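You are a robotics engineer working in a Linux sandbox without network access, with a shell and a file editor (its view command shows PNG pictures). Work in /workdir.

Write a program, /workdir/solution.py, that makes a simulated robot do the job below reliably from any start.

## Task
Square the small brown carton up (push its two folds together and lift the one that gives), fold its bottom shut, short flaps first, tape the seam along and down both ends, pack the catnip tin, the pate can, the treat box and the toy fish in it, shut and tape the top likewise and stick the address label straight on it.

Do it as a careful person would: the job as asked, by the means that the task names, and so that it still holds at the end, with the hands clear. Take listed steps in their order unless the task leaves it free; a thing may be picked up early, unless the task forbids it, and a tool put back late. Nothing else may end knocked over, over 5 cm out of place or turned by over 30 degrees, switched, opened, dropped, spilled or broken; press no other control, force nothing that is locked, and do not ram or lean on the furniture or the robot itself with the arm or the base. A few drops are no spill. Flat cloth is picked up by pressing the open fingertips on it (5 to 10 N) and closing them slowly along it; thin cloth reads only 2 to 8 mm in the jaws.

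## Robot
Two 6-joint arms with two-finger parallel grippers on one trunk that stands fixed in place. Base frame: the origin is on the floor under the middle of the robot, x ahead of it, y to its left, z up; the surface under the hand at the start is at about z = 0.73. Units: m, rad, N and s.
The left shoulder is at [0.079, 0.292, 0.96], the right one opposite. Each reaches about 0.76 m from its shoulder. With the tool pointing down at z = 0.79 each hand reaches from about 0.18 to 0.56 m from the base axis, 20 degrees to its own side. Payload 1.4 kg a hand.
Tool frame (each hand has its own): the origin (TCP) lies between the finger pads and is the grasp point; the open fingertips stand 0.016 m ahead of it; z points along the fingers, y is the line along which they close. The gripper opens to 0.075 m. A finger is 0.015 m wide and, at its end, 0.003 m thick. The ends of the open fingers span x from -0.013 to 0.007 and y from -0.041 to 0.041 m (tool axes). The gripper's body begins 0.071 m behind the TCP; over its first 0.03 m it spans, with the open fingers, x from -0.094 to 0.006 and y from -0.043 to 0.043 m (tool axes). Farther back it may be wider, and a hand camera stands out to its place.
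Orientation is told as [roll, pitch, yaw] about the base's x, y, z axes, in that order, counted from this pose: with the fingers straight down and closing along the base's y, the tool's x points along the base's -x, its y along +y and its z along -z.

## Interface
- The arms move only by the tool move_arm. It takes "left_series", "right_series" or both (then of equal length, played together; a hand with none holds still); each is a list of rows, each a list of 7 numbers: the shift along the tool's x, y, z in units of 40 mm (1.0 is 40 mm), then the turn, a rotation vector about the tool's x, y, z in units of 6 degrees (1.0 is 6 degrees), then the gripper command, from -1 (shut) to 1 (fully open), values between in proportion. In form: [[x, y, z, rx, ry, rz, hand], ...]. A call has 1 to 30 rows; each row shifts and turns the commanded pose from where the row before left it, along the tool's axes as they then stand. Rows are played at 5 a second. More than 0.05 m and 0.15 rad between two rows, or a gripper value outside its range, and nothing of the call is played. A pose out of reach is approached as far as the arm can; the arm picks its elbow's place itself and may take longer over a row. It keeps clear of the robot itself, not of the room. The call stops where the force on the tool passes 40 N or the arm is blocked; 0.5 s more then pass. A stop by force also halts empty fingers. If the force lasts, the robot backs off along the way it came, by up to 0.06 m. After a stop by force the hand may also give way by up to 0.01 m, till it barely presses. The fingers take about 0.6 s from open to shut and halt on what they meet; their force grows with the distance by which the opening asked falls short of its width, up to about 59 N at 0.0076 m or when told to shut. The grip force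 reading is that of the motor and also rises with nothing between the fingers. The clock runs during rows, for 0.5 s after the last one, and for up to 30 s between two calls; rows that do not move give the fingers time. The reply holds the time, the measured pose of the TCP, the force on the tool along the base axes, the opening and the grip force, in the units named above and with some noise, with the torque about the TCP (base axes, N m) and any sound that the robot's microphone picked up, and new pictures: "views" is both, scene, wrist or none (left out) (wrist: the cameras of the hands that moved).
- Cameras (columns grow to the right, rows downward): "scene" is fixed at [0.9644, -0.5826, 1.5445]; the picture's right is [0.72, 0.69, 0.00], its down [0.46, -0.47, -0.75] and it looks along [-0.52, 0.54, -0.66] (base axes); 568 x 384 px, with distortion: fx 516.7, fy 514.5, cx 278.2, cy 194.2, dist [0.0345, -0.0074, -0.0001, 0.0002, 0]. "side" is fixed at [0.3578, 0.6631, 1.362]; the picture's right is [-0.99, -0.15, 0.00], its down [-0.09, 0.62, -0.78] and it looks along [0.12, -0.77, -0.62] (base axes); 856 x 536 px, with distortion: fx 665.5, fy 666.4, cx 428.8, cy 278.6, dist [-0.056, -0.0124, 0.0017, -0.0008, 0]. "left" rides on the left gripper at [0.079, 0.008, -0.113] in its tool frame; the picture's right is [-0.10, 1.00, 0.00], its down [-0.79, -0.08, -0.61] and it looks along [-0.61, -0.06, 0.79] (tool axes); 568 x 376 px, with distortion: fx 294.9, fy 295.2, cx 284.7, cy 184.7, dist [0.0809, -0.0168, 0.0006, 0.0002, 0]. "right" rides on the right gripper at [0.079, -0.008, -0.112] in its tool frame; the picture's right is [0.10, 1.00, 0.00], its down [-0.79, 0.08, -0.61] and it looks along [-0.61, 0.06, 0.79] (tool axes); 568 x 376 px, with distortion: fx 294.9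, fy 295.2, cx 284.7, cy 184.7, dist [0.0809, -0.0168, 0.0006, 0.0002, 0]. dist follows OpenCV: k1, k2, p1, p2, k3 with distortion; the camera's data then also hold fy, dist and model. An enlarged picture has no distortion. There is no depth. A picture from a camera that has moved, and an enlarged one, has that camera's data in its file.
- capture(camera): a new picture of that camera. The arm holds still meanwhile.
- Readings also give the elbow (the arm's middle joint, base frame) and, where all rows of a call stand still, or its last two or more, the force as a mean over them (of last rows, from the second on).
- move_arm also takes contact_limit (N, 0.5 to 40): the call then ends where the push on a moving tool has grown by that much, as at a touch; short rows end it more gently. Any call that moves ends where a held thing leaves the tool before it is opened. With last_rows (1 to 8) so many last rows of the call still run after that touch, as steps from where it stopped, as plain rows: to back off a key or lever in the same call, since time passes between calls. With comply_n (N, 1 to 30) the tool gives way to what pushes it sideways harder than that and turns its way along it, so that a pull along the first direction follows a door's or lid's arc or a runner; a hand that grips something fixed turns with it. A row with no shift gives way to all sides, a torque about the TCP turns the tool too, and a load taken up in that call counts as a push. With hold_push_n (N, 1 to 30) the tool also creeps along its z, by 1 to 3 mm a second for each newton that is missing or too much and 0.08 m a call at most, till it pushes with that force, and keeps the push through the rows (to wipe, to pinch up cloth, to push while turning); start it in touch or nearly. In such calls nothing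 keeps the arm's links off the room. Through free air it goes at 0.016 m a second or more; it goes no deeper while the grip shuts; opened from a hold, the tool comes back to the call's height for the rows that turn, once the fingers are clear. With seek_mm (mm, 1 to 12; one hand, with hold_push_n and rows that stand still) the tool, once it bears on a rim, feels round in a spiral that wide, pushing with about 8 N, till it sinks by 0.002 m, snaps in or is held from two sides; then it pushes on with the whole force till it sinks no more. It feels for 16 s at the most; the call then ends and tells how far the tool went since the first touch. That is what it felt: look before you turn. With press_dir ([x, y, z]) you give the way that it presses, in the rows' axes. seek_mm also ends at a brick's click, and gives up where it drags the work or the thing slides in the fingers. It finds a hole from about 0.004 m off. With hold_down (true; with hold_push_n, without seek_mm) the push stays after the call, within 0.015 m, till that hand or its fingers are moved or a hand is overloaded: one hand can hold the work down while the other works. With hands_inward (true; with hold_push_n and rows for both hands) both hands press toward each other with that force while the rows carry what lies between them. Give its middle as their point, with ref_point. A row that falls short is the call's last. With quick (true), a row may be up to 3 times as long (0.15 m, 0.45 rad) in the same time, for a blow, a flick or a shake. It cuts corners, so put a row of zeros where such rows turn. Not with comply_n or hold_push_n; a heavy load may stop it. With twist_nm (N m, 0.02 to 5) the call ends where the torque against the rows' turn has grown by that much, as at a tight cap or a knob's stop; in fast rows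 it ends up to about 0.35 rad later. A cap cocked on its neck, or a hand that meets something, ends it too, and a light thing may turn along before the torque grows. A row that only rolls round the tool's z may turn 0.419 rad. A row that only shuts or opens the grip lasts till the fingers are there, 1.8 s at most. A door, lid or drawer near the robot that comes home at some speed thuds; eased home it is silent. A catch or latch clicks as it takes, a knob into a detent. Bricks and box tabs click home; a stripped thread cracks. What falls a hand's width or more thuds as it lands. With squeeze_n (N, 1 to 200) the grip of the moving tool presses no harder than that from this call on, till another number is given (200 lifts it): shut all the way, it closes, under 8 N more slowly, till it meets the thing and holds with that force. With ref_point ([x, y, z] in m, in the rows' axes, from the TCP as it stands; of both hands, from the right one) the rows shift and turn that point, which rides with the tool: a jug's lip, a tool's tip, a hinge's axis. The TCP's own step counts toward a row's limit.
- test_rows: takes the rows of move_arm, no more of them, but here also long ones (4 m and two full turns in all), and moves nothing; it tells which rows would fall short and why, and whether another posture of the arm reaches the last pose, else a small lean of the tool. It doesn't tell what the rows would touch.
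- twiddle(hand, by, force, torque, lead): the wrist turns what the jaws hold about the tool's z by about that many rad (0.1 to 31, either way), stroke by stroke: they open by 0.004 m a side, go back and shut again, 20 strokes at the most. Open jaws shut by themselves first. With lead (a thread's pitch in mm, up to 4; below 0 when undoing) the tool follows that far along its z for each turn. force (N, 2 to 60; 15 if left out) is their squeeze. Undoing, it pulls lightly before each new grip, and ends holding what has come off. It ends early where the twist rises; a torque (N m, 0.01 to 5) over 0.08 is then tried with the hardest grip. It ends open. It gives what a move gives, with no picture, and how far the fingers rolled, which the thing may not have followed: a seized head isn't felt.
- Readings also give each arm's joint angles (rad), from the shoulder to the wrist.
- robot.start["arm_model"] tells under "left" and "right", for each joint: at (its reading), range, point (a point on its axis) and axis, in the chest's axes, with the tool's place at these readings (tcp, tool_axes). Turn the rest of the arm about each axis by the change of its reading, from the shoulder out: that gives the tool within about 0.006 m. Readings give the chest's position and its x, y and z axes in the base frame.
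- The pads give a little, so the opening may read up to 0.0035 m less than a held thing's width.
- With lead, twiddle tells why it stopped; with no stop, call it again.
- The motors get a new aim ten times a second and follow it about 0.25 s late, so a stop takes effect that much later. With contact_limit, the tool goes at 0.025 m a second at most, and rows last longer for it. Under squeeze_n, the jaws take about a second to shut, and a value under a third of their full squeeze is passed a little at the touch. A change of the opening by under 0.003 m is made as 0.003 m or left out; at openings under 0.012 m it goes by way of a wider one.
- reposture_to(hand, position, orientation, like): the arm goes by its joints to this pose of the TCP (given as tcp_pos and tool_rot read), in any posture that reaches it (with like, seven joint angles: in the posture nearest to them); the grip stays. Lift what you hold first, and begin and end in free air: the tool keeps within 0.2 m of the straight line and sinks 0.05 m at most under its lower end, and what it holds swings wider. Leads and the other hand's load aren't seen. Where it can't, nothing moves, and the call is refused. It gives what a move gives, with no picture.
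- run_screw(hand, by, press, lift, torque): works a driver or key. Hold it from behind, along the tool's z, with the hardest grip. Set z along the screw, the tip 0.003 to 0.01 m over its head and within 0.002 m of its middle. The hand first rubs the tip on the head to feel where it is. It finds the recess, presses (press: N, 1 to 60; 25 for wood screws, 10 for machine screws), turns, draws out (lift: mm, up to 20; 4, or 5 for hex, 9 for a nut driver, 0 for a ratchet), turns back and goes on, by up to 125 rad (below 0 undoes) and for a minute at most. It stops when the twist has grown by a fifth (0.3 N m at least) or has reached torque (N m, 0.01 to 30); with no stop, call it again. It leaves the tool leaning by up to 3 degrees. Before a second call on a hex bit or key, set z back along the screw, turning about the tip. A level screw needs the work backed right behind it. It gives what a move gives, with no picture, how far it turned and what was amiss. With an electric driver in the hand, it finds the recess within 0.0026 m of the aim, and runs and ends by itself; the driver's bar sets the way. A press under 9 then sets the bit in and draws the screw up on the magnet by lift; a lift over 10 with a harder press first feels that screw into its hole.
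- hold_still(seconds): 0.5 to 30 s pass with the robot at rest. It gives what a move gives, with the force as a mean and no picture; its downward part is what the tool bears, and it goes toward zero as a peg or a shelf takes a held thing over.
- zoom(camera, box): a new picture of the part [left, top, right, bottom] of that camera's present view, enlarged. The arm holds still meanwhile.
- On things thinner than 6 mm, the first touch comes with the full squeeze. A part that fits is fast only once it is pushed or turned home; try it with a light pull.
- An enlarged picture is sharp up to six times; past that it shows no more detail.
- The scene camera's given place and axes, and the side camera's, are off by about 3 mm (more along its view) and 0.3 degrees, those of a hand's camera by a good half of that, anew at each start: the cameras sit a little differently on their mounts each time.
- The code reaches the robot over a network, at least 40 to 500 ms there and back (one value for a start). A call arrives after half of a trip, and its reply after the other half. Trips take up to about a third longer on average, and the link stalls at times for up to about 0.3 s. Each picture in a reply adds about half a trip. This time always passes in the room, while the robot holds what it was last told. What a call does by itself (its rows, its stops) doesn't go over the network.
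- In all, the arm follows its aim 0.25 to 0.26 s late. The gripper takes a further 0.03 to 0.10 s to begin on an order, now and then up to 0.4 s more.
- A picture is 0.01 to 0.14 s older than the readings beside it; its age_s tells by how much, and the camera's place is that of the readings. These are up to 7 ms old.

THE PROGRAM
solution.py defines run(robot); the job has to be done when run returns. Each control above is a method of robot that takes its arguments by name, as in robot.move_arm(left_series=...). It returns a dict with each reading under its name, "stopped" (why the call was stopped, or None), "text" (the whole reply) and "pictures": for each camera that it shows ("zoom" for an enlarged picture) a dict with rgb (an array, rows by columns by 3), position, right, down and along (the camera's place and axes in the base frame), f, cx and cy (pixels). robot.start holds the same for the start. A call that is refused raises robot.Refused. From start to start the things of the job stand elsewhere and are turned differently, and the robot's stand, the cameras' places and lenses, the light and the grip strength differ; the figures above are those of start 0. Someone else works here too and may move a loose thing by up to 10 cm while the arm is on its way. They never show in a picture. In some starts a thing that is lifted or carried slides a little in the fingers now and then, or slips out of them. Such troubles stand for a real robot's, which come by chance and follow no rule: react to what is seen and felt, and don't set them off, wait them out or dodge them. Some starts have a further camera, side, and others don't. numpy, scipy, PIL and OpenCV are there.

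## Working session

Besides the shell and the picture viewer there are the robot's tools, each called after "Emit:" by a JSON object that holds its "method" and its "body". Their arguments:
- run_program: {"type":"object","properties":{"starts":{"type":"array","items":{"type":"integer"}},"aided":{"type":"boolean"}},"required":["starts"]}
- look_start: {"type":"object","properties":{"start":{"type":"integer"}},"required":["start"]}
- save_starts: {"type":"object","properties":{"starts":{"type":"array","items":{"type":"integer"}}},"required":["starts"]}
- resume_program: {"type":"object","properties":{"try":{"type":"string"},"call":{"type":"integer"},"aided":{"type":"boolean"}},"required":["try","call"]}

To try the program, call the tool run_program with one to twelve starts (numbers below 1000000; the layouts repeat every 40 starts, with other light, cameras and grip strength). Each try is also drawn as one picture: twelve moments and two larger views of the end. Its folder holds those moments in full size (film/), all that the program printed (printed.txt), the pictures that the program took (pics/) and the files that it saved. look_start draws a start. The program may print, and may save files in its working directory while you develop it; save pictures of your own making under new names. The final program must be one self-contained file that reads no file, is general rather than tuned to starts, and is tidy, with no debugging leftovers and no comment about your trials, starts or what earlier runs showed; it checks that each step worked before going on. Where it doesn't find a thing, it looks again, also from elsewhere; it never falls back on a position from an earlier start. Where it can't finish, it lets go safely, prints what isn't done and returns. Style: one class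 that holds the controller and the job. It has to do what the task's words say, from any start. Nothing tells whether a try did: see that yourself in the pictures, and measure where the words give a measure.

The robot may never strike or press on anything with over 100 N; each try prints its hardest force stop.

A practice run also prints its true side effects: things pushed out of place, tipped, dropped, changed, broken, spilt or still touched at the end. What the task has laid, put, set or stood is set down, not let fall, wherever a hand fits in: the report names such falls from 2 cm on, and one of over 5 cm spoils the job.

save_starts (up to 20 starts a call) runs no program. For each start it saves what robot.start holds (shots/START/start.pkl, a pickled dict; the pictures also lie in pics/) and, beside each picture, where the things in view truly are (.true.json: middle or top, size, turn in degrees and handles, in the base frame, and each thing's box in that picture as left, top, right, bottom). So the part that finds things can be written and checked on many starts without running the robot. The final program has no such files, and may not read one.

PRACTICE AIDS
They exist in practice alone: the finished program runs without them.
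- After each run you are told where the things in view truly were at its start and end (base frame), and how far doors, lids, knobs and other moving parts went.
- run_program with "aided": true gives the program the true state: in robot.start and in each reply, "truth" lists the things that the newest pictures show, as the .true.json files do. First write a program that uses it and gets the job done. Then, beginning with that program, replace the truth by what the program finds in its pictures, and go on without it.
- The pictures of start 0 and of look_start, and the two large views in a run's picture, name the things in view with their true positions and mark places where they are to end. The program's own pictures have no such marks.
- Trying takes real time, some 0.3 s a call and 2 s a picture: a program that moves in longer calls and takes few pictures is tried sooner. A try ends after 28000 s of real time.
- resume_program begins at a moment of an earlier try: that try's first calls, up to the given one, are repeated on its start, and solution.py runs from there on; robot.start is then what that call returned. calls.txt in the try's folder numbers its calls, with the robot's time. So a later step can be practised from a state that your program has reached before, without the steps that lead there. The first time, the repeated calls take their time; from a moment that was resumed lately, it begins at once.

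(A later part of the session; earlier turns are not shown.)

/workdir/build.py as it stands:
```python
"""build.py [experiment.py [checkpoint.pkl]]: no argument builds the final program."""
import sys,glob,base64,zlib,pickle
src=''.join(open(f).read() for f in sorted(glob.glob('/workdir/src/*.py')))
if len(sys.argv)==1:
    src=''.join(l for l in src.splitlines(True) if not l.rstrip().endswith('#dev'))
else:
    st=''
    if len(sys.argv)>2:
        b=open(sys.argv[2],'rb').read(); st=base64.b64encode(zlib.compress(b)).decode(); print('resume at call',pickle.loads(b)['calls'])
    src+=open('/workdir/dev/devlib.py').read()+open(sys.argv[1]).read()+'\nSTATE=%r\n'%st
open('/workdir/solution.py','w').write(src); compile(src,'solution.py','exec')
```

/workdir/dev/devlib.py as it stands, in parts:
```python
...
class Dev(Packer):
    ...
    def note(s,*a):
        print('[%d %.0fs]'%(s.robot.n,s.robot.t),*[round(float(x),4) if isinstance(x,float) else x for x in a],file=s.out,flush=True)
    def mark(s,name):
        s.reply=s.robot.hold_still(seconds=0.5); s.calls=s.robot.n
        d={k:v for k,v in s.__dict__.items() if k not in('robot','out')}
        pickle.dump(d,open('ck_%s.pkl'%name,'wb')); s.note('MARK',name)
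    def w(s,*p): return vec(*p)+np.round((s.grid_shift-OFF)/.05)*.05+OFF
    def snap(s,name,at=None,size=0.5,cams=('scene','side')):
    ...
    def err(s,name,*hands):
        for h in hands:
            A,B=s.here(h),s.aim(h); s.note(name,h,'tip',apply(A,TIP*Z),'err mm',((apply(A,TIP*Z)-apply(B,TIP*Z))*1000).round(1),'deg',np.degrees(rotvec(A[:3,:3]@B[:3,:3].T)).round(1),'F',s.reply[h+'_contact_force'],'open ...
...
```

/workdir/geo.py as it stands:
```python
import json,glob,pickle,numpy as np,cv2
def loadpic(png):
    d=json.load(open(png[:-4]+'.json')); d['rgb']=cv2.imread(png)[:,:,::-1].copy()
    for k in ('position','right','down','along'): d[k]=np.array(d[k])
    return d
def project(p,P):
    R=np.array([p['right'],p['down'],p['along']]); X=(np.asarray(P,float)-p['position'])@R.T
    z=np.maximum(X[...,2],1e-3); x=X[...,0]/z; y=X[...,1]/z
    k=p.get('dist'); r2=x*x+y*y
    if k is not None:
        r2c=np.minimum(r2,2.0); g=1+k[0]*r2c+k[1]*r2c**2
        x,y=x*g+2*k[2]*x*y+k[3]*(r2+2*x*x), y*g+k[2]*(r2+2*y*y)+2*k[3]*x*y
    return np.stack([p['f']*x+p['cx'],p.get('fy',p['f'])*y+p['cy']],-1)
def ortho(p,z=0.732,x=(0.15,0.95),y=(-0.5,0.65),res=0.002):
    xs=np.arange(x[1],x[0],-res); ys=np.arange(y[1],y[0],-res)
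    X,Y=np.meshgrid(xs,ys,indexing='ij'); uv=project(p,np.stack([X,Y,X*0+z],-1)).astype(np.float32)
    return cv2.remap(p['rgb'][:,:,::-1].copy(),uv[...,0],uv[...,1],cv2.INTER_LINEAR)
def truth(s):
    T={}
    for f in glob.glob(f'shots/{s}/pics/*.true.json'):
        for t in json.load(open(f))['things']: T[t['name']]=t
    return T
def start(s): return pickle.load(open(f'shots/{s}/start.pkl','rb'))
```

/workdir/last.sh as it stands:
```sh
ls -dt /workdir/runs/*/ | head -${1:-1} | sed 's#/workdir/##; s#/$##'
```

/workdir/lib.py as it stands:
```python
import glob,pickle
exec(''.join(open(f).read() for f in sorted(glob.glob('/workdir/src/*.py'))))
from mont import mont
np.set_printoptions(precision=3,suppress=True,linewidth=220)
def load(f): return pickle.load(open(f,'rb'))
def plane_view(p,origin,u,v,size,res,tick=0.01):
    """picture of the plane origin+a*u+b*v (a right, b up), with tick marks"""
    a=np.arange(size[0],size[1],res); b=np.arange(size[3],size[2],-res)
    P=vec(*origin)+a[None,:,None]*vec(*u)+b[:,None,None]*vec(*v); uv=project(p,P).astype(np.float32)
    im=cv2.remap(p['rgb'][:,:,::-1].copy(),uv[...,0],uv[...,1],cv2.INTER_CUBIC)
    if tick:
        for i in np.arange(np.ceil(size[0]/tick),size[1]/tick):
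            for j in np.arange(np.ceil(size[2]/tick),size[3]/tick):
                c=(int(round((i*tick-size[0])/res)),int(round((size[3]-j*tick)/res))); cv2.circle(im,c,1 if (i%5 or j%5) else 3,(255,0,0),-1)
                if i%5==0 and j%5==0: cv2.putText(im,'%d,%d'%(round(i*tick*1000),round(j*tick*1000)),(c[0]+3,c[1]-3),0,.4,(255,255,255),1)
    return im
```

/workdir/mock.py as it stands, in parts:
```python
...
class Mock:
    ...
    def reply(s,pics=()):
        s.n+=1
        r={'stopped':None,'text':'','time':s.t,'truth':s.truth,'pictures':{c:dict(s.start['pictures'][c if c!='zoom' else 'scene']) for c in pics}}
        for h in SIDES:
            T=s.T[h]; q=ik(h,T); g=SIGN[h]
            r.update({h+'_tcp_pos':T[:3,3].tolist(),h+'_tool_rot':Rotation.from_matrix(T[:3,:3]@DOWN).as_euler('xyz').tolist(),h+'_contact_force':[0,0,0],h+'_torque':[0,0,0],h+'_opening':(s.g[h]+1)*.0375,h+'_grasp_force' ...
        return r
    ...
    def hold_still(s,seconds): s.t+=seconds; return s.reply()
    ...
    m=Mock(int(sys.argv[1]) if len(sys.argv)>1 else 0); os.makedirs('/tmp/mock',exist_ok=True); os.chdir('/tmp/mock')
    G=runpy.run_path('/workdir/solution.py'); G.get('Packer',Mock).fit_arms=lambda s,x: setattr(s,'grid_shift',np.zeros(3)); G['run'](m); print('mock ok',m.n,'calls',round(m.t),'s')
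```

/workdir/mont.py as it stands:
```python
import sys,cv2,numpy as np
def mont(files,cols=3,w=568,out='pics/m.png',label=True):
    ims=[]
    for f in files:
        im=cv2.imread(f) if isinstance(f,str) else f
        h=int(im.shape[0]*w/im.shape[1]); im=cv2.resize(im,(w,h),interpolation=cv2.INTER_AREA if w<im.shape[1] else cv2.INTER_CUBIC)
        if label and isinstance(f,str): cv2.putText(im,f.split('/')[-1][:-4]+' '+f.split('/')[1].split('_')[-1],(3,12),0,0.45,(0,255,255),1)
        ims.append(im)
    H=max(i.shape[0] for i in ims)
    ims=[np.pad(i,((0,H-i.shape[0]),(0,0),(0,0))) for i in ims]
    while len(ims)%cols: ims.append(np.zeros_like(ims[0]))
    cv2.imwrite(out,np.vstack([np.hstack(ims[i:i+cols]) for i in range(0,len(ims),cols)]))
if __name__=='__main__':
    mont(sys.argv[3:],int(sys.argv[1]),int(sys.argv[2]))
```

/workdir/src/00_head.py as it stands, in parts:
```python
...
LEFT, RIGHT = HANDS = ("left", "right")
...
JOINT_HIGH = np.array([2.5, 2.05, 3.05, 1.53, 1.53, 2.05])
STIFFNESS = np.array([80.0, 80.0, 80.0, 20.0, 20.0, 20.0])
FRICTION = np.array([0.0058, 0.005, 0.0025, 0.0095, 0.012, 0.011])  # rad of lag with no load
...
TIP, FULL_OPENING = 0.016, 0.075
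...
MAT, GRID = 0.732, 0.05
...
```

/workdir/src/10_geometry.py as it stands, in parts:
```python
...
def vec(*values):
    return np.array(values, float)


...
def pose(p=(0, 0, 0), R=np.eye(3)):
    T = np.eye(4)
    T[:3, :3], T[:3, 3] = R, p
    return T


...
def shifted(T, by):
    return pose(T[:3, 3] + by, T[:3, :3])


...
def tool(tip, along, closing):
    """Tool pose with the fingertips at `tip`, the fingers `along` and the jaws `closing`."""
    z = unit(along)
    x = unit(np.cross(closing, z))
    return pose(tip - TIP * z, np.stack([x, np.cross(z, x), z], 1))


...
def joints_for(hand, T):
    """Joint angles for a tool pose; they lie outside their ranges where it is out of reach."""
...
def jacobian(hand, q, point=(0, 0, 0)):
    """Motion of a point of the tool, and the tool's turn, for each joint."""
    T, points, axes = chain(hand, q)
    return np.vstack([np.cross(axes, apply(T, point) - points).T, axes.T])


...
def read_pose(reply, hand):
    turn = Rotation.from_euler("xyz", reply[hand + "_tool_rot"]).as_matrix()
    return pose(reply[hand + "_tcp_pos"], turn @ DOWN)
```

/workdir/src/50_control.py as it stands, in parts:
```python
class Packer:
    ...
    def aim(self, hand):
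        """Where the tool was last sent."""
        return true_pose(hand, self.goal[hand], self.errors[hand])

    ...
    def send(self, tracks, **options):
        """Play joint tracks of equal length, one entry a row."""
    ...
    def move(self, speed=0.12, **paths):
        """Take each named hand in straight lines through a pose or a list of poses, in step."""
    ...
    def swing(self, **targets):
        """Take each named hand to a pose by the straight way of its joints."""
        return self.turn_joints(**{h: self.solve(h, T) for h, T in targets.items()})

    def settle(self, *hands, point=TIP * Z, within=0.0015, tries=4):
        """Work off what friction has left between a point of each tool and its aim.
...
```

```bash
cd /workdir && d=$(sh last.sh); echo $d; cut -c1-230 $d/notes.txt | sed 's/red tape gun[^t]*t0//'; python3 mont.py 4 400 $d/s0*_scene.jpg
```

```text
runs/009_start0
[38 66s] calibration left 12 [ -13.    3.    5.  100.  -13.  -34.   31.    9.    4.   -0.  -16.   18.   -5.   -5.   -5. -146.] [-0.007  0.     0.   ] [0.7 2.7 0.3 0.1 0.6 0.7 1.2 0.3 0.5 0.5 1.1 0.8]
[38 66s] calibration right 12 [  0.   9. -11. -50. -13.   0. -13.   5.   7.  -2. -16.   4.  -6.  -8.  -3. -59.] [-0.007  0.     0.   ] [0.4 0.5 0.9 0.4 0.6 0.4 0.9 1.4 0.3 0.9 1.3 1.1]
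[39 74s] MARK cal
[40 80s] swing left tip [0.453 0.263 0.833] err mm [-1.   2.9  1.2] deg [ 0.4 -0.6 -0.3] F [-4.2, -1.3, -0.6] open 0.0
[40 80s] swing right tip [ 0.452 -0.148  0.832] err mm [-1.9 -0.3 -1.7] deg [-0.2  0.3 -0.2] F [3.9, 1.0, -0.8] open 0.0602
[41 82s] over left tip [0.451 0.254 0.753] err mm [-2.7 -1.2  1.1] deg [-0.1  0.8 -0.1] F [-0.5, 1.5, 0.2] open 0.0
[41 82s] over right tip [ 0.449 -0.148  0.754] err mm [-4.6 -3.2  0.4] deg [0.  0.7 0.1] F [0.5, -0.6, 0.6] open 0.0602
[42 82s] settled left tip [0.455 0.255 0.752] err mm [ 1.1 -0.6 -0.2] deg [-0.  -0.1  0. ] F [0.0, 1.3, 1.6] open 0.0
[42 82s] settled right tip [ 0.454 -0.144  0.753] err mm [-0.5  0.4 -1.1] deg [ 0.3 -0.2  0.3] F [-0.6, -0.8, 1.7] open 0.0602
[43 84s] down left tip [0.459 0.251 0.74 ] err mm [ 5.  -1.5  8.2] deg [-0.6 -1.2  0. ] F [-0.5, 0.2, 3.2] open 0.0
[43 84s] down right tip [ 0.454 -0.14   0.736] err mm [0.2 1.6 0.4] deg [ 0.5 -0.1 -0. ] F [-1.4, -1.5, 0.5] open 0.0602
[44 84s] touch left tip [0.457 0.242 0.737] err mm [ 3.3 -1.   5.2] deg [-0.8 -1.  -0.1] F [1.3, 1.1, -0.2] open 0.0
[44 84s] touch right tip [ 0.456 -0.128  0.737] err mm [2.4 4.  1.1] deg [ 0.7 -0.8  0.3] F [-3.5, -0.5, 0.6] open 0.0602
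[48 84s] SNAP touch  [0.46, 0.14, 0.734] y-90.0 t0 bt=0 bw=178 fb=0 ft=0 lb=0 lt=0 lw=2 rb=-0 rt=-0 rw=2
[49 86s] MARK touch
[50 87s] push left tip [0.457 0.241 0.737] err mm [ 3.3 -1.3  4.9] deg [-0.7 -1.   0.1] F [2.3, 2.7, 1.0] open 0.0
[50 87s] push right tip [ 0.458 -0.125  0.736] err mm [  4.  -17.5   2.5] deg [-2.7 -0.7 -1. ] F [-4.1, -6.6, 4.5] open 0.0602
[51 87s] SNAP a2  [0.46, 0.14, 0.734] y-90.0 t0 bw=178 ft=0 lb=0 lt=0 lw=2 rb=-0 rt=-0 rw=2
[52 88s] push left tip [0.459 0.243 0.735] err mm [4.5 0.2 3.3] deg [-0.2 -1.5 -0. ] F [2.2, 1.1, -0.7] open 0.0
[52 88s] push right tip [ 0.456 -0.116  0.75 ] err mm [ 2.4 -6.  -1.7] deg [-1.2 -0.5 -0.5] F [-0.6, 0.6, -1.9] open 0.0602
[53 88s] SNAP a10  [0.461, 0.141, 0.734] y-91.0 t0 bt=0 bw=178 lb=0 lt=0 lw=2 rb=-0 rt=-0 rw=2
[54 90s] push left tip [0.459 0.243 0.735] err mm [4.5 0.2 3.3] deg [-0.2 -1.5 -0. ] F [1.4, 1.1, -0.3] open 0.0
[54 90s] push right tip [ 0.458 -0.113  0.775] err mm [ 4.1 -4.7 -0.3] deg [-0.7 -0.9 -0.4] F [-0.1, 0.2, -1.9] open 0.0602
[55 90s] SNAP a20  [0.461, 0.141, 0.734] y-91.0 t0 bt=0 bw=178 lb=0 lt=0 lw=2 rb=-0 rt=-0 rw=2
[56 91s] push left tip [0.459 0.243 0.735] err mm [4.5 0.2 3.3] deg [-0.2 -1.5 -0. ] F [2.0, 0.8, 0.3] open 0.0
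[56 91s] push right tip [ 0.456 -0.101  0.806] err mm [ 2.4 -2.6 -1.3] deg [-0.6 -0.6 -0.2] F [0.0, -0.4, -2.0] open 0.0602
[57 91s] SNAP a35  [0.461, 0.141, 0.734] y-91.0 t0 bw=178 fb=-0 lb=0 lt=0 lw=2 rb=-0 rt=-0 rw=2
[58 93s] push left tip [0.459 0.243 0.735] err mm [4.5 0.2 3.3] deg [-0.2 -1.5 -0. ] F [2.1, 1.3, -0.1] open 0.0
[58 93s] push right tip [ 0.456 -0.08   0.831] err mm [ 1.5 -1.7 -1.9] deg [-0.2 -0.5 -0.1] F [1.0, -1.0, -2.2] open 0.0602
[59 93s] SNAP a50  [0.461, 0.141, 0.734] y-91.0 t0 bw=178 fb=-0 ft=0 lb=0 lt=0 lw=2 rt=-0 rw=2
[60 95s] push left tip [0.459 0.243 0.735] err mm [4.5 0.2 3.3] deg [-0.2 -1.5 -0. ] F [2.1, 0.8, 0.5] open 0.0
[60 95s] push right tip [ 0.454 -0.032  0.856] err mm [0.  0.9 1.1] deg [ 0.3 -0.6  0.2] F [-4.4, -2.5, -0.5] open 0.0602
[61 95s] SNAP a70  [0.461, 0.141, 0.734] y-91.0 t0 bt=0 bw=178 fb=-0 ft=0 lb=0 lt=0 lw=2 rw=2
[62 97s] push left tip [0.459 0.243 0.735] err mm [4.5 0.2 3.3] deg [-0.2 -1.5 -0. ] F [2.8, 1.2, -0.7] open 0.0
[62 97s] push right tip [0.454 0.02  0.861] err mm [0.5 1.2 1.4] deg [ 0.6 -0.4  0.3] F [-6.0, -3.4, -0.4] open 0.0602
[63 97s] SNAP a90  [0.461, 0.141, 0.734] y-91.0 t0 bt=0 bw=178 fb=-0 ft=0 lb=0 lt=0 lw=2 rw=2
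[64 98s] MARK square
[67 101s] SNAP free  [0.461, 0.141, 0.734] y-91.0 t0 bt=0 bw=178 fb=-0 ft=0 lb=0 lt=0 lw=2 rt=-0 rw=2
[69 112s] SNAP later  [0.461, 0.141, 0.734] y-91.0 t0 bw=178 fb=-0 ft=0 lb=0 lt=0 lw=2 rt=-0 rw=2
```

View /workdir/pics/m.png

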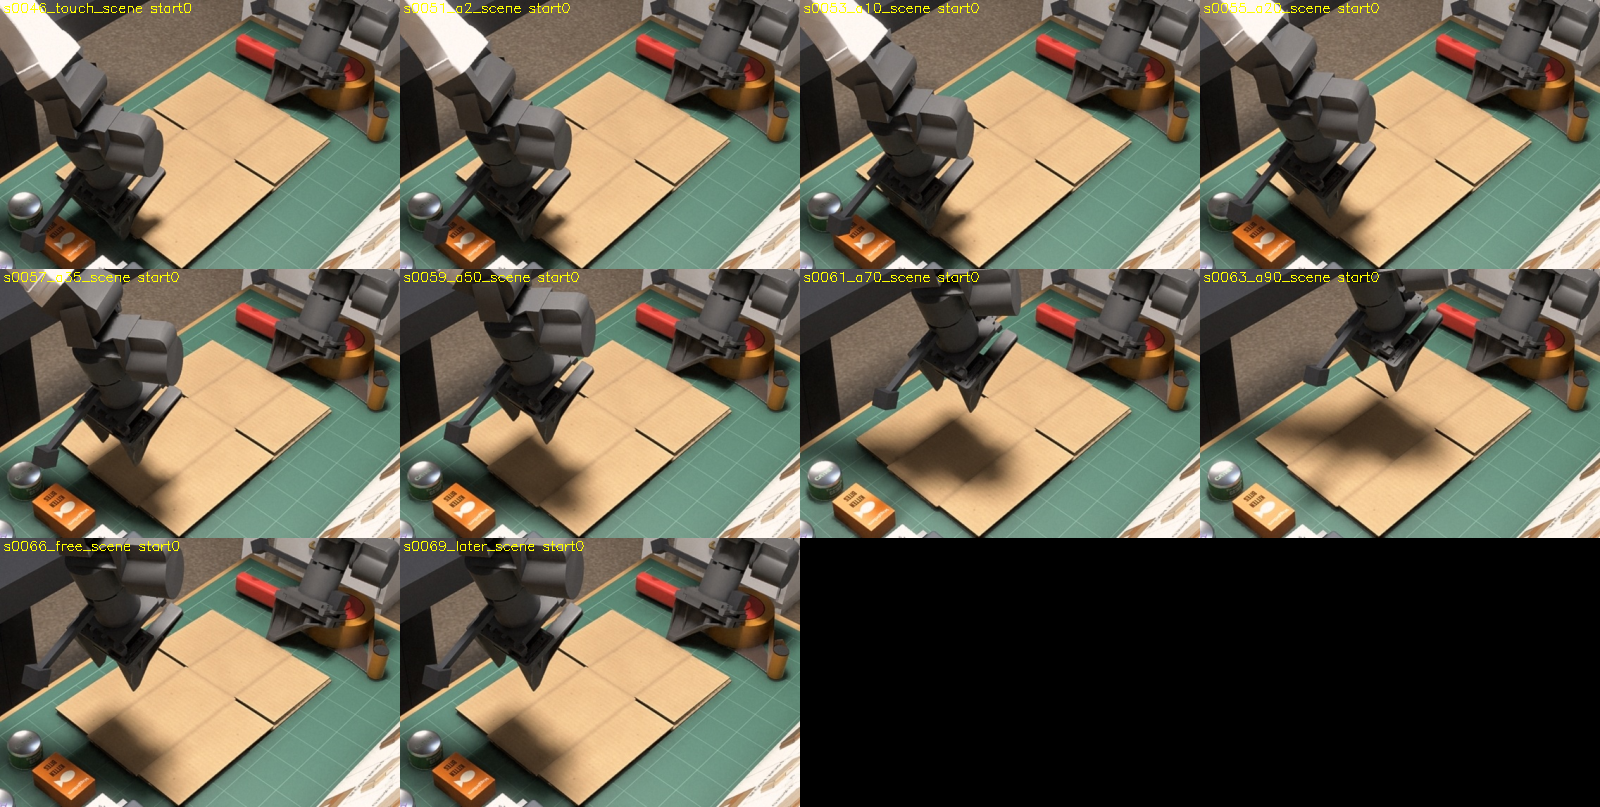

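```bash
cd /workdir && cat > dev/a9.py <<'EOF'
import sys; sys.path.insert(0,'/workdir')
from lib import *
L=load(sys.argv[1]+'/log.pkl')
for h in HANDS:
    D=[];Tq=[]
    for l in L:
        q=joints_for(h,read_pose(l['r'],h)); c=joints_for(h,l['cmd'][h]); D.append(c-q)
        Tq.append(-jacobian(h,q).T@np.r_[l['r'][h+'_contact_force'],l['r'][h+'_torque']])
    D=np.array(D);Tq=np.array(Tq); ok=abs(D).max(1)<.5; D=D[ok];Tq=Tq[ok]
    for j in range(6):
        k=np.polyfit(D[:,j],Tq[:,j],1); print(h,j,k,'res %.3f range %.3f'%(np.std(np.polyval(k,D[:,j])-Tq[:,j]),np.ptp(D[:,j])))
EOF
python3 dev/a9.py runs/009_start0
```

```text
left 0 [53.863  0.169] res 0.512 range 0.035
left 1 [-3.094  0.026] res 0.408 range 0.073
left 2 [47.99   0.158] res 0.474 range 0.056
left 3 [-19.243  -0.23 ] res 0.526 range 0.074
left 4 [-0.404  0.015] res 0.201 range 0.094
left 5 [ 2.839 -0.043] res 0.091 range 0.180
right 0 [-2.717  0.204] res 0.507 range 0.054
right 1 [-6.975 -0.254] res 0.444 range 0.069
right 2 [47.406  0.008] res 0.398 range 0.076
right 3 [-14.511  -0.02 ] res 0.826 range 0.074
right 4 [2.151 0.042] res 0.203 range 0.080
right 5 [-0.928 -0.057] res 0.121 range 0.182
```

```bash
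cd /workdir && cat > dev/e4.py <<'EOF'
def experiment(s):
    A=s.w(.46,.245,MAT); H=s.w(.46,.035,MAT+.002)
    tl=lambda p,t: tool(p,(0,-np.sin(t),-np.cos(t)),X)
    tr=lambda p,t: tool(p,(0,np.sin(t),-np.cos(t)),Y)@pose((0.003,.0375,0))
    s.opening={LEFT:.06,RIGHT:.075}
    def dq(n,h): 
        q=joints_for(h,read_pose(s.reply,h)); s.note(n,h,'dq',joints_for(h,s.command[h])-q,'tau',-jacobian(h,q).T@np.r_[s.reply[h+'_contact_force'],s.reply[h+'_torque']])
    s.swing(left=tl(A+vec(0,.03,.1),.4),right=tr(H+vec(0,-.165,.1),.7))
    s.move(left=tl(A+vec(0,.025,.02),.4),right=tr(H+vec(0,-.162,.02),.7)); s.settle(*HANDS); s.err('settled',*HANDS)
    s.move(.04,left=tl(A+vec(0,.022,.001),.4),right=tr(H+vec(0,-.160,-.002),.7)); s.err('down',*HANDS)
    s.move(.03,left=tl(A+vec(0,.01,.001),.4),right=tr(H+vec(0,-.146,-.002),.7)); s.err('touch',*HANDS)
    s.snap('touch',(.46,-.11,.75),.25)
    for f in (0,4,8,12):
        s.push={LEFT:(-f*Y,TIP*Z),RIGHT:(f*Y,vec(0,-.0375,TIP))}; s.send({h:[s.goal[h]]*3 for h in HANDS}); s.err('f%d'%f,*HANDS)
        for h in HANDS: dq(f,h)
    s.snap('pushed',(.46,-.11,.75),.25)
    for a in (10,20,35,50,70,90):
        t=np.radians(a); f=10*max(0,1-a/45); s.push={LEFT:(-f*Y,TIP*Z),RIGHT:(f*Y,vec(0,-.0375,TIP))}
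        s.move(.04,left=tl(A+vec(0,.01,.002),max(.4,t-.6)),right=tr(H+vec(0,-.15*np.cos(t)+.004,max(0,.15*np.sin(t)-.006-a*.0001)),.7)); s.err('push',*HANDS)
        s.snap('a%d'%a,(.46,.08,.78),.6,('scene',))
    s.mark('square')
    s.move(.06,right=shifted(s.aim(RIGHT),vec(0,-.12,.03)))
    s.snap('free',(.46,.08,.78),.6,('scene',))
    s.robot.hold_still(seconds=10); s.snap('later',(.46,.08,.78),.6,('scene',))
EOF
python3 build.py dev/e4.py runs/009_start0/ck_cal.pkl && python3 mock.py | tail -3 && tail -1 /tmp/mock/notes.txt
```

```text
resume at call 39
  mock: call 29 right out of range [-0.51  0.76  1.41  1.72  0.69 -0.62] [ 0.331 -0.352  0.927]
  mock: call 32 right out of range [-0.74  1.23  0.46  2.29  0.6  -0.83] [ 0.349 -0.47   0.947]
mock ok 35 calls 51 s
[74 51s] SNAP later red tape gun[0.489, 0.344, 0.761] y2.0 t0 [0.46, 0.14, 0.734] y-90.0 t0 bb=0 bw=178 fb=0 ft=0 lb=0 lt=0 lw=2 rb=-0
```

```bash
cd /workdir && python3 - <<'EOF'
p='/workdir/mock.py'; s=open(p).read()
s=s.replace("; G['run'](m);","\n    if G.get('STATE'): m.T=G['pickle'].loads(G['zlib'].decompress(G['base64'].b64decode(G['STATE'])))['command']\n    G['run'](m);")
open(p,'w').write(s)
EOF
cat > show.sh <<'EOF'
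# show.sh [cols width pattern]: notes and montage of the newest run
d=$(sh last.sh); echo $d; cut -c1-220 $d/notes.txt | sed 's/red tape gun\[0.489, 0.344, 0.761\] y2.0 t0//'; python3 mont.py ${1:-4} ${2:-400} $d/s[0-9]*${3:-}.jpg
EOF
python3 mock.py | tail -3
```

```text
mock ok 35 calls 41 s
```

Emit:
{"method": "resume_program", "body": {"try": "009_start0", "call": 39, "aided": true}}

```text
start 0: the program ran to its end; ended at 115 s after 35 calls; force stops 0; side effects: craft tape gun is still touched; picture: runs/010_start0/film.png
truly, at the start (base frame, m): small brown carton middle [0.46, 0.14, 0.734], turned -90.0 degrees; catnip tin middle [0.368, -0.196, 0.75], turned 91.0 degrees; small brown carton inside top [0.415, 0.14, 0.81], turned -90.0 degrees; pate can middle [0.418, -0.288, 0.747], turned -147.0 degrees; treat box middle [0.448, -0.195, 0.748], turned -87.0 degrees; toy fish middle [0.657, -0.101, 0.743], turned -46.0 degrees; address label middle [0.59, -0.24, 0.807], turned -90.0 degrees; small brown carton left bottom flap middle [0.375, 0.17, 0.74], turned to 0.0 degrees (shut 90.0, open 0.0); small brown carton front bottom flap middle [0.371, 0.14, 0.734], turned to 0.0 degrees (shut 90.0, open 0.0); small brown carton left wall middle [0.46, 0.17, 0.74], turned to 2.0 degrees (shut 90.0, open 0.0); small brown carton back bottom flap middle [0.371, -0.01, 0.743], turned to 0.0 degrees (shut 90.0, open 0.0); small brown carton left top flap middle [0.545, 0.17, 0.74], turned to 0.0 degrees (shut 90.0, open 0.0); small brown carton front top flap middle [0.549, 0.14, 0.734], turned to 0.0 degrees (shut 90.0, open 0.0); small brown carton back wall middle [0.46, -0.01, 0.743], turned to 178.0 degrees (shut 90.0,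 open 0.0); small brown carton right bottom flap middle [0.375, -0.04, 0.736], turned to -0.0 degrees (shut 90.0, open 0.0); red tape gun middle [0.489, 0.344, 0.761], turned 2.0 degrees
truly, at the end (base frame, m): small brown carton middle [0.463, 0.173, 0.734], turned -91.0 degrees; catnip tin middle [0.368, -0.196, 0.75], turned 91.0 degrees; small brown carton inside top [0.418, 0.174, 0.811], turned -91.0 degrees; pate can middle [0.418, -0.288, 0.747], turned -147.0 degrees; treat box middle [0.448, -0.195, 0.748], turned -87.0 degrees; toy fish middle [0.657, -0.101, 0.743], turned -46.0 degrees; address label middle [0.59, -0.24, 0.807], turned -90.0 degrees; small brown carton left wall middle [0.463, 0.203, 0.74], turned to 2.0 degrees (shut 90.0, open 0.0); red tape gun middle [0.493, 0.353, 0.761], turned 6.0 degrees; small brown carton left top flap middle [0.548, 0.203, 0.74], turned to 0.2 degrees (shut 90.0, open 0.0); small brown carton left bottom flap middle [0.378, 0.204, 0.74], turned to 0.2 degrees (shut 90.0, open 0.0); small brown carton front top flap middle [0.552, 0.172, 0.734], turned to -0.0 degrees (shut 90.0, open 0.0); small brown carton front bottom flap middle [0.374, 0.174, 0.734], turned to -0.0 degrees (shut 90.0, open 0.0); small brown carton right wall middle [0.461, -0.007, 0.736], turned to 2.0 degrees (shut 90.0, open 0.0); small brown carton back wall middle [0.461, 0.023, 0.743], turned to 178.0 degrees (shut 90.0, open 0.0); small brown carton right bottom flap middle [0.376, -0.006, 0.736], turned to -0.1 degrees (shut 90.0, open 0.0)
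truly, parts that move: small brown carton left bottom flap turns from 90 (shut) to 0 (open) degrees: 0 at the start, 0 to 0.2 on the way, 0.2 at the end; small brown carton front bottom flap turns from 90 (shut) to 0 (open) degrees: 0 at the start, 0 to 0.1 on the way, -0 at the end; small brown carton left wall turns from 90 (shut) to 0 (open) degrees: 2 at the start, 2 to 2 on the way, 2 at the end; small brown carton back bottom flap turns from 90 (shut) to 0 (open) degrees: 0 at the start, 0 to 0 on the way, 0 at the end; small brown carton left top flap turns from 90 (shut) to 0 (open) degrees: 0 at the start, 0 to 0.2 on the way, 0.2 at the end; small brown carton front top flap turns from 90 (shut) to 0 (open) degrees: 0 at the start, 0 to 0 on the way, -0 at the end; small brown carton back wall turns from 90 (shut) to 0 (open) degrees: 178 at the start, 178 to 178 on the way, 178 at the end; small brown carton right bottom flap turns from 90 (shut) to 0 (open) degrees: -0 at the start, -0.1 to -0 on the way, -0.1 at the end
```

```bash
cd /workdir && sh show.sh
```

```text
runs/010_start0
[45 82s] settled left tip [0.453 0.266 0.753] err mm [-1.2  0.8  0.5] deg [-0.1  0.   0.4] F [2.3, 1.3, -1.3] open 0.0602
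[45 82s] settled right tip [ 0.448 -0.102  0.779] err mm [-3.2  0.5  0.4] deg [ 0.3  0.1 -0.4] F [0.6, 0.3, -2.0] open 0.0749
[46 83s] down left tip [0.453 0.262 0.735] err mm [-1.2 -0.2  2. ] deg [-0.1  0.1  0. ] F [-0.5, -0.5, 1.7] open 0.0602
[46 83s] down right tip [ 0.45 -0.1   0.76] err mm [-1.2  0.6  3.9] deg [ 0.6  0.5 -0.8] F [-3.2, -1.1, 3.1] open 0.0749
[47 84s] touch left tip [0.451 0.252 0.733] err mm [-3.2  1.3  0.3] deg [-0.2  0.4  0.2] F [0.9, 0.6, 2.6] open 0.0602
[47 84s] touch right tip [ 0.453 -0.086  0.758] err mm [2.3 0.4 1.5] deg [ 0.6 -0.4 -0.2] F [-3.2, -0.8, 1.3] open 0.0749
[51 84s] SNAP touch  [0.46, 0.142, 0.734] y-90.0 t0 bb=0 bt=0 bw=178 fb=0 lb=0 lt=0 lw=2 rt=-0
[52 85s] f0 left tip [0.451 0.252 0.733] err mm [-3.2  1.3  0.3] deg [-0.1  0.4  0.3] F [0.2, 0.3, 0.7] open 0.0602
[52 85s] f0 right tip [ 0.453 -0.086  0.758] err mm [2.3 0.4 1.4] deg [ 0.6 -0.4 -0.2] F [-4.9, -1.0, 1.5] open 0.0749
[52 85s] 0 left dq [-0.008  0.01   0.004 -0.013 -0.012 -0.011] tau [-0.118  0.324  0.246  0.084 -0.047 -0.029]
[52 85s] 0 right dq [ 0.008  0.016 -0.011 -0.02  -0.014  0.013] tau [-0.604 -0.387 -1.447 -1.07  -0.285 -0.056]
[53 86s] f4 left tip [0.451 0.249 0.734] err mm [-3.2 -1.9  0.7] deg [-0.3  0.4  0.1] F [-0.3, 3.1, -0.7] open 0.0602
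[53 86s] f4 right tip [ 0.453 -0.081  0.758] err mm [2.  5.6 1.6] deg [ 0.3 -0.5  0.2] F [-5.1, -3.7, 2.1] open 0.0749
[53 86s] 4 left dq [-0.024  0.01   0.004 -0.016 -0.047 -0.007] tau [-1.223 -0.385 -0.365 -0.155 -0.588  0.025]
[53 86s] 4 right dq [ 0.018  0.012 -0.007 -0.028  0.022  0.014] tau [ 0.388 -0.227 -1.534 -1.182 -0.001  0.075]
[54 88s] f8 left tip [0.451 0.241 0.734] err mm [-3.4 -9.7  0.8] deg [-0.5  0.3 -0.6] F [1.2, 4.8, 1.4] open 0.0602
[54 88s] f8 right tip [ 0.452 -0.075  0.758] err mm [ 0.7 12.2  2. ] deg [ 0.4 -0.8  0.7] F [-4.2, -4.8, 0.4] open 0.0749
[54 88s] 8 left dq [-0.028  0.009  0.003 -0.014 -0.084  0.001] tau [-2.028  0.742  0.685  0.279 -0.887 -0.025]
[54 88s] 8 right dq [ 0.025  0.009 -0.009 -0.031  0.052  0.015] tau [ 1.096 -0.88  -1.729 -1.098  0.407  0.045]
[55 89s] f12 left tip [0.448 0.225 0.735] err mm [ -5.9 -25.9   2.3] deg [-3.1  0.6 -1.4] F [0.2, 3.7, 0.1] open 0.0602
[55 89s] f12 right tip [ 0.448 -0.061  0.762] err mm [-3.4 25.6  5.7] deg [ 2.1 -0.8  1.9] F [-3.0, -5.4, 1.5] open 0.0749
[55 89s] 12 left dq [-0.029  0.01  -0.001 -0.013 -0.079  0.011] tau [-1.609 -0.063 -0.11  -0.104 -0.741  0.136]
[55 89s] 12 right dq [ 0.026  0.006 -0.011 -0.03   0.052  0.013] tau [ 1.589 -0.187 -1.143 -0.872  0.325  0.01 ]
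[57 89s] SNAP pushed  [0.458, 0.121, 0.749] y-91.0 t7 bb=0 bt=0 bw=178 fb=0 lb=0 lt=0 lw=2 rb=-0 rt=-0
[58 90s] push left tip [0.448 0.224 0.736] err mm [ -6.1 -26.3   1.9] deg [-3.6  0.8 -1.4] F [0.2, 0.2, -0.7] open 0.0602
[58 90s] push right tip [ 0.446 -0.061  0.782] err mm [-4.6 23.4  5. ] deg [ 2.1 -0.4  1.8] F [0.0, -0.6, -2.6] open 0.0749
[59 90s] SNAP a10  [0.457, 0.12, 0.755] y-91.0 t10 bb=0 bt=0 bw=178 lb=0 lt=0 lw=2 rb=-0 rt=-0
[60 92s] push left tip [0.448 0.227 0.736] err mm [ -5.9 -24.    1.9] deg [-3.6  0.8 -1.1] F [0.9, -0.2, -0.2] open 0.0602
[60 92s] push right tip [ 0.447 -0.06   0.806] err mm [-4.4 18.1  4.8] deg [ 2.1 -0.2  1.4] F [0.3, -1.2, -2.4] open 0.0749
[61 92s] SNAP a20  [0.457, 0.121, 0.759] y-91.0 t14 bb=0 bt=0 bw=178 lb=0 lt=0 lw=2 rb=-0 rt=-0
[62 93s] push left tip [0.449 0.236 0.735] err mm [ -4.9 -14.6   1. ] deg [-2.5  0.8 -0.3] F [2.1, -0.2, 0.3] open 0.0602
[62 93s] push right tip [ 0.449 -0.052  0.836] err mm [-1.7  7.7  0.9] deg [ 1.  -0.   0.6] F [-0.3, -0.7, -2.4] open 0.0749
[63 93s] SNAP a35  [0.457, 0.127, 0.767] y-90.0 t19 bb=0 bt=0 bw=178 lb=0 lt=0 lw=2 rb=-0 rt=-0
[64 95s] push left tip [0.45  0.245 0.734] err mm [-4.  -5.9  0.5] deg [-1.4  0.7  0.5] F [2.2, 0.1, -0.6] open 0.0602
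[64 95s] push right tip [ 0.451 -0.034  0.858] err mm [ 0.2 -0.9 -3.6] deg [-0.2  0.2 -0.1] F [0.5, -0.4, -2.0] open 0.0749
[65 95s] SNAP a50  [0.458, 0.142, 0.773] y-90.0 t22 bb=0 bt=0 bw=178 lb=0 lw=2 rb=-0 rt=-0 rw=2
[66 97s] push left tip [0.453 0.256 0.736] err mm [-1.   5.1  1.7] deg [1.3 0.2 0.6] F [-3.5, -0.5, 1.2] open 0.0602
[66 97s] push right tip [0.452 0.009 0.885] err mm [ 1.4 -2.7 -1.5] deg [-0.2 -0.3 -0.3] F [-4.4, -2.2, -0.1] open 0.0749
[67 97s] SNAP a70  [0.459, 0.165, 0.783] y-90.0 t28 bb=0 bt=0 bw=178 lb=0 lw=2 rb=-0 rt=-0 rw=2
[68 100s] push left tip [0.461 0.252 0.75 ] err mm [ 7.5  1.8 15.7] deg [-0.4 -2.3  0.1] F [-4.2, 0.1, 7.1] open 0.0602
[68 100s] push right tip [0.46  0.047 0.9  ] err mm [  8.6 -16.1   6.6] deg [-1.2 -0.8 -1.3] F [-5.6, -8.5, 1.7] open 0.0749
[69 100s] SNAP a90 red tape gun[0.493, 0.353, 0.761] y6.0 t0 [0.464, 0.181, 0.791] y-89.0 t33 bb=0 bt=0 bw=178 lt=0 lw=2 rb=-0 rt=-0 rw=2
[70 101s] MARK square
[72 104s] SNAP free red tape gun[0.493, 0.353, 0.761] y6.0 t0 [0.463, 0.173, 0.734] y-91.0 t0 bw=178 fb=-0 ft=-0 lb=0 lt=0 lw=2 rb=-0 rw=2
[74 114s] SNAP later red tape gun[0.493, 0.353, 0.761] y6.0 t0 [0.463, 0.173, 0.734] y-91.0 t0 bw=178 fb=-0 ft=-0 lb=0 lt=0 lw=2 rb=-0 rw=2
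```

View /workdir/pics/m.png

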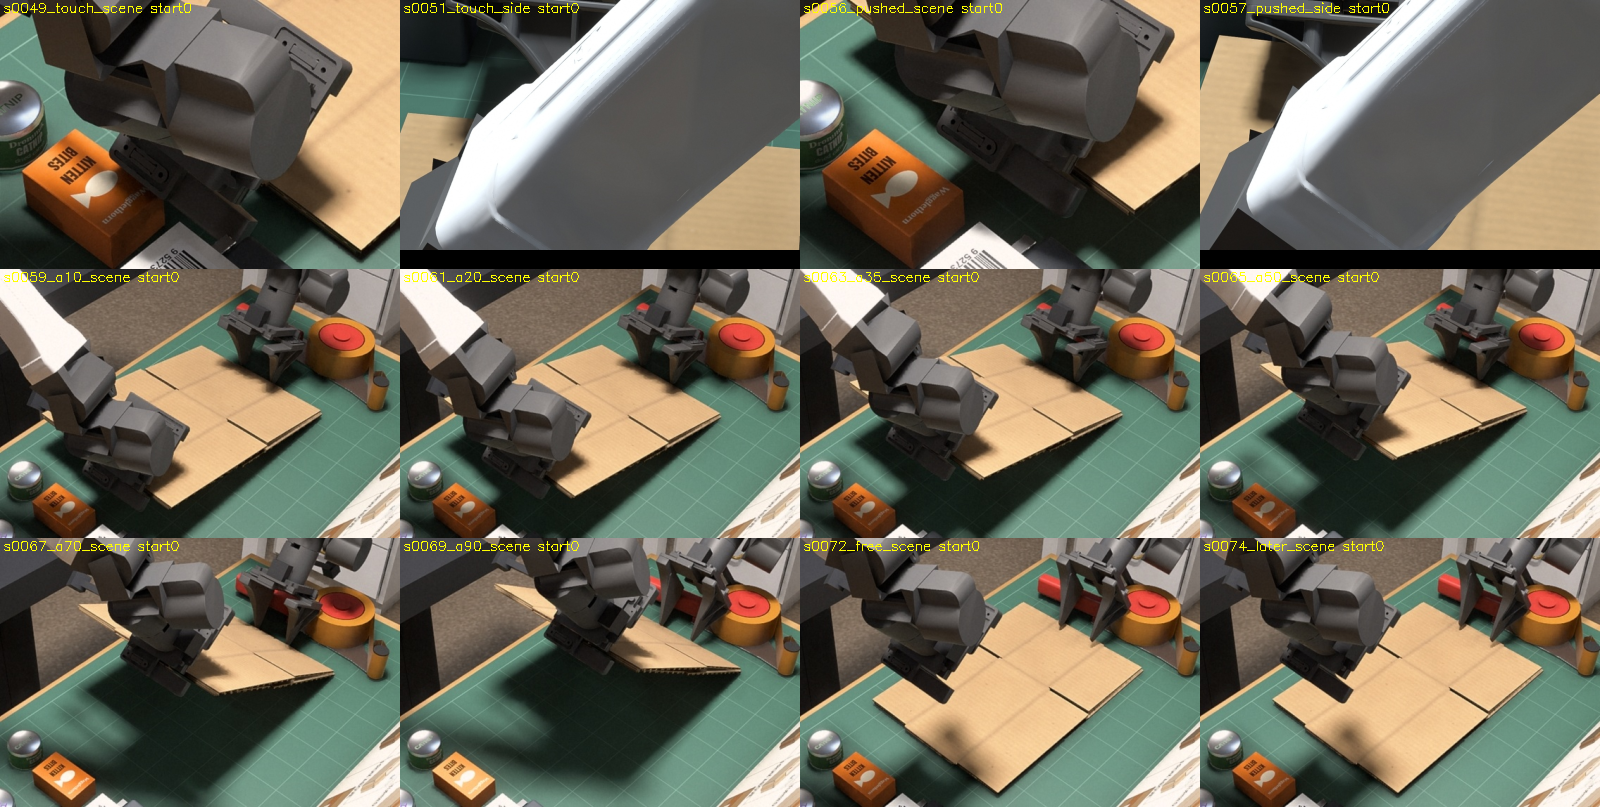

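```bash
cd /workdir && sed -i 's/80.0, 20.0, 20.0, 20.0/80.0, 10.0, 10.0, 10.0/' src/00_head.py && python3 - <<'EOF'
import geo
for k,t in geo.truth(0).items():
    if 'carton' in k and ('wall' in k or 'flap' not in k or 'left b' in k or 'front b' in k): print({a:b for a,b in t.items() if a not in('box',)})
EOF
cat > dev/e4.py <<'EOF'
def experiment(s):
    A=s.w(.46,.245,MAT); H=s.w(.46,.035,MAT+.002)
    tl=lambda p,t: tool(p,(0,-np.sin(t),-np.cos(t)),X)
    tr=lambda p,t: tool(p,(0,np.sin(t),-np.cos(t)),Y)@pose((0.003,.0375,0))
    s.opening={LEFT:.06,RIGHT:.075}
    s.swing(left=tl(A+vec(0,.03,.1),.4),right=tr(H+vec(0,-.165,.1),.3))
    s.move(left=tl(A+vec(0,.025,.02),.4),right=tr(H+vec(0,-.162,.02),.3)); s.settle(*HANDS)
    s.move(.04,left=tl(A+vec(0,.022,.001),.4),right=tr(H+vec(0,-.160,-.002),.3))
    s.move(.03,left=tl(A+vec(0,.01,.0),.4),right=tr(H+vec(0,-.146,-.002),.3)); s.err('touch',*HANDS)
    for f in (4,7,10,13,16,20,24):
        s.push={LEFT:(-f*Y-2*Z,TIP*Z),RIGHT:(f*Y,vec(0,-.0375,TIP))}; s.send({h:[s.goal[h]]*3 for h in HANDS})
        if f==7: s.move(.03,right=tr(H+vec(0,-.146,.015),.3))
        s.err('f%d'%f,*HANDS)
        s.snap('f%d'%f,(.46,.08,.78),.6,('scene',))
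        if s.robot.truth['small brown carton left wall']['now']>6: break
EOF
python3 build.py dev/e4.py runs/009_start0/ck_cal.pkl && python3 mock.py | tail -3 && tail -1 /tmp/mock/notes.txt
```

```text
{'name': 'small brown carton', 'centre': [0.46, 0.14, 0.734], 'size': [0.21, 0.101, 0.004], 'yaw': -90.0, 'tilt': 0, 'foot_top_z': [0.732, 0.735]}
{'name': 'small brown carton inside', 'top': [0.415, 0.14, 0.81], 'size': [0.198, 0.138], 'yaw': -90.0}
{'name': 'small brown carton left bottom flap', 'centre': [0.375, 0.17, 0.74], 'handles': [[0.345, 0.146, 0.741]], 'moves': 'turns', 'axis': [0.0, -1.0, 0.03], 'pivot': [0.413, 0.17, 0.74], 'now': 0.0, 'shut_open': [90.0, 0.0]}
{'name': 'small brown carton front bottom flap', 'centre': [0.371, 0.14, 0.734], 'handles': [[0.341, 0.174, 0.734]], 'moves': 'turns', 'axis': [0.0, 1.0, 0.0], 'pivot': [0.409, 0.14, 0.734], 'now': 0.0, 'shut_open': [90.0, 0.0]}
{'name': 'small brown carton left wall', 'centre': [0.46, 0.17, 0.74], 'moves': 'turns', 'axis': [-1.0, 0.0, 0.0], 'pivot': [0.46, 0.095, 0.741], 'now': 2.0, 'shut_open': [90.0, 0.0]}
{'name': 'small brown carton back wall', 'centre': [0.46, -0.01, 0.743], 'moves': 'turns', 'axis': [-1.0, 0.0, 0.0], 'pivot': [0.46, -0.115, 0.741], 'now': 178.0, 'shut_open': [90.0, 0.0]}
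resume at call 39
mock ok 24 calls 21 s
[63 21s] SNAP f24 red tape gun[0.489, 0.344, 0.761] y2.0 t0 [0.46, 0.14, 0.734] y-90.0 t0 bb=0 bw=178 fb=0 ft=0 lb=0 lt=0 lw=2 rb=-0
```

Emit:
{"method": "resume_program", "body": {"try": "009_start0", "call": 39, "aided": true}}

```text
start 0: the program ran to its end; ended at 94 s after 24 calls; force stops 0; side effects: kitten carton is still touched; kitten carton right is still touched; kitten carton left is still touched; picture: runs/011_start0/film.png
truly, at the start (base frame, m): small brown carton middle [0.46, 0.14, 0.734], turned -90.0 degrees; catnip tin middle [0.368, -0.196, 0.75], turned 91.0 degrees; small brown carton inside top [0.415, 0.14, 0.81], turned -90.0 degrees; pate can middle [0.418, -0.288, 0.747], turned -147.0 degrees; treat box middle [0.448, -0.195, 0.748], turned -87.0 degrees; toy fish middle [0.657, -0.101, 0.743], turned -46.0 degrees; address label middle [0.59, -0.24, 0.807], turned -90.0 degrees; small brown carton left bottom flap middle [0.375, 0.17, 0.74], turned to 0.0 degrees (shut 90.0, open 0.0); small brown carton front bottom flap middle [0.371, 0.14, 0.734], turned to 0.0 degrees (shut 90.0, open 0.0); small brown carton left wall middle [0.46, 0.17, 0.74], turned to 2.0 degrees (shut 90.0, open 0.0); small brown carton back bottom flap middle [0.371, -0.01, 0.743], turned to 0.0 degrees (shut 90.0, open 0.0); small brown carton left top flap middle [0.545, 0.17, 0.74], turned to 0.0 degrees (shut 90.0, open 0.0); small brown carton front top flap middle [0.549, 0.14, 0.734], turned to 0.0 degrees (shut 90.0, open 0.0); small brown carton back wall middle [0.46, -0.01, 0.743], turned to 178.0 degrees (shut 90.0, open 0.0); small brown carton right bottom flap middle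 [0.375, -0.04, 0.736], turned to -0.0 degrees (shut 90.0, open 0.0); red tape gun middle [0.489, 0.344, 0.761], turned 2.0 degrees
truly, at the end (base frame, m): small brown carton middle [0.456, 0.144, 0.739], turned -90.0 degrees; catnip tin middle [0.368, -0.196, 0.75], turned 91.0 degrees; small brown carton inside top [0.411, 0.147, 0.816], turned -90.0 degrees; pate can middle [0.418, -0.288, 0.747], turned -147.0 degrees; treat box middle [0.448, -0.195, 0.748], turned -87.0 degrees; toy fish middle [0.657, -0.101, 0.743], turned -46.0 degrees; address label middle [0.59, -0.24, 0.807], turned -90.0 degrees; small brown carton right wall middle [0.454, -0.036, 0.749], turned to 2.0 degrees (shut 90.0, open 0.0); small brown carton back wall middle [0.455, -0.006, 0.754], turned to 178.0 degrees (shut 90.0, open 0.0); small brown carton left wall middle [0.456, 0.174, 0.745], turned to 2.0 degrees (shut 90.0, open 0.0); small brown carton right bottom flap middle [0.37, -0.035, 0.749], turned to -0.0 degrees (shut 90.0, open 0.0); small brown carton right top flap middle [0.539, -0.037, 0.749], turned to -0.0 degrees (shut 90.0, open 0.0); red tape gun middle [0.489, 0.344, 0.761], turned 2.0 degrees; small brown carton back bottom flap middle [0.366, -0.005, 0.754], turned to 0.0 degrees (shut 90.0, open 0.0); small brown carton back top flap middle [0.544, -0.006, 0.754], turned to 0.0 degrees (shut 90.0, open 0.0); small brown carton left top flap middle [0.541, 0.173, 0.745], turned to 0.0 degrees (shut 90.0, open 0.0)
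truly, parts that move: small brown carton left bottom flap turns from 90 (shut) to 0 (open) degrees: 0 at the start, 0 to 0 on the way, 0 at the end; small brown carton front bottom flap turns from 90 (shut) to 0 (open) degrees: 0 at the start, 0 to 0 on the way, 0 at the end; small brown carton left wall turns from 90 (shut) to 0 (open) degrees: 2 at the start, 2 to 2 on the way, 2 at the end; small brown carton back bottom flap turns from 90 (shut) to 0 (open) degrees: 0 at the start, 0 to 0 on the way, 0 at the end; small brown carton left top flap turns from 90 (shut) to 0 (open) degrees: 0 at the start, 0 to 0 on the way, 0 at the end; small brown carton front top flap turns from 90 (shut) to 0 (open) degrees: 0 at the start, 0 to 0 on the way, 0 at the end; small brown carton back wall turns from 90 (shut) to 0 (open) degrees: 178 at the start, 178 to 178 on the way, 178 at the end; small brown carton right bottom flap turns from 90 (shut) to 0 (open) degrees: -0 at the start, -0 to -0 on the way, -0 at the end
```

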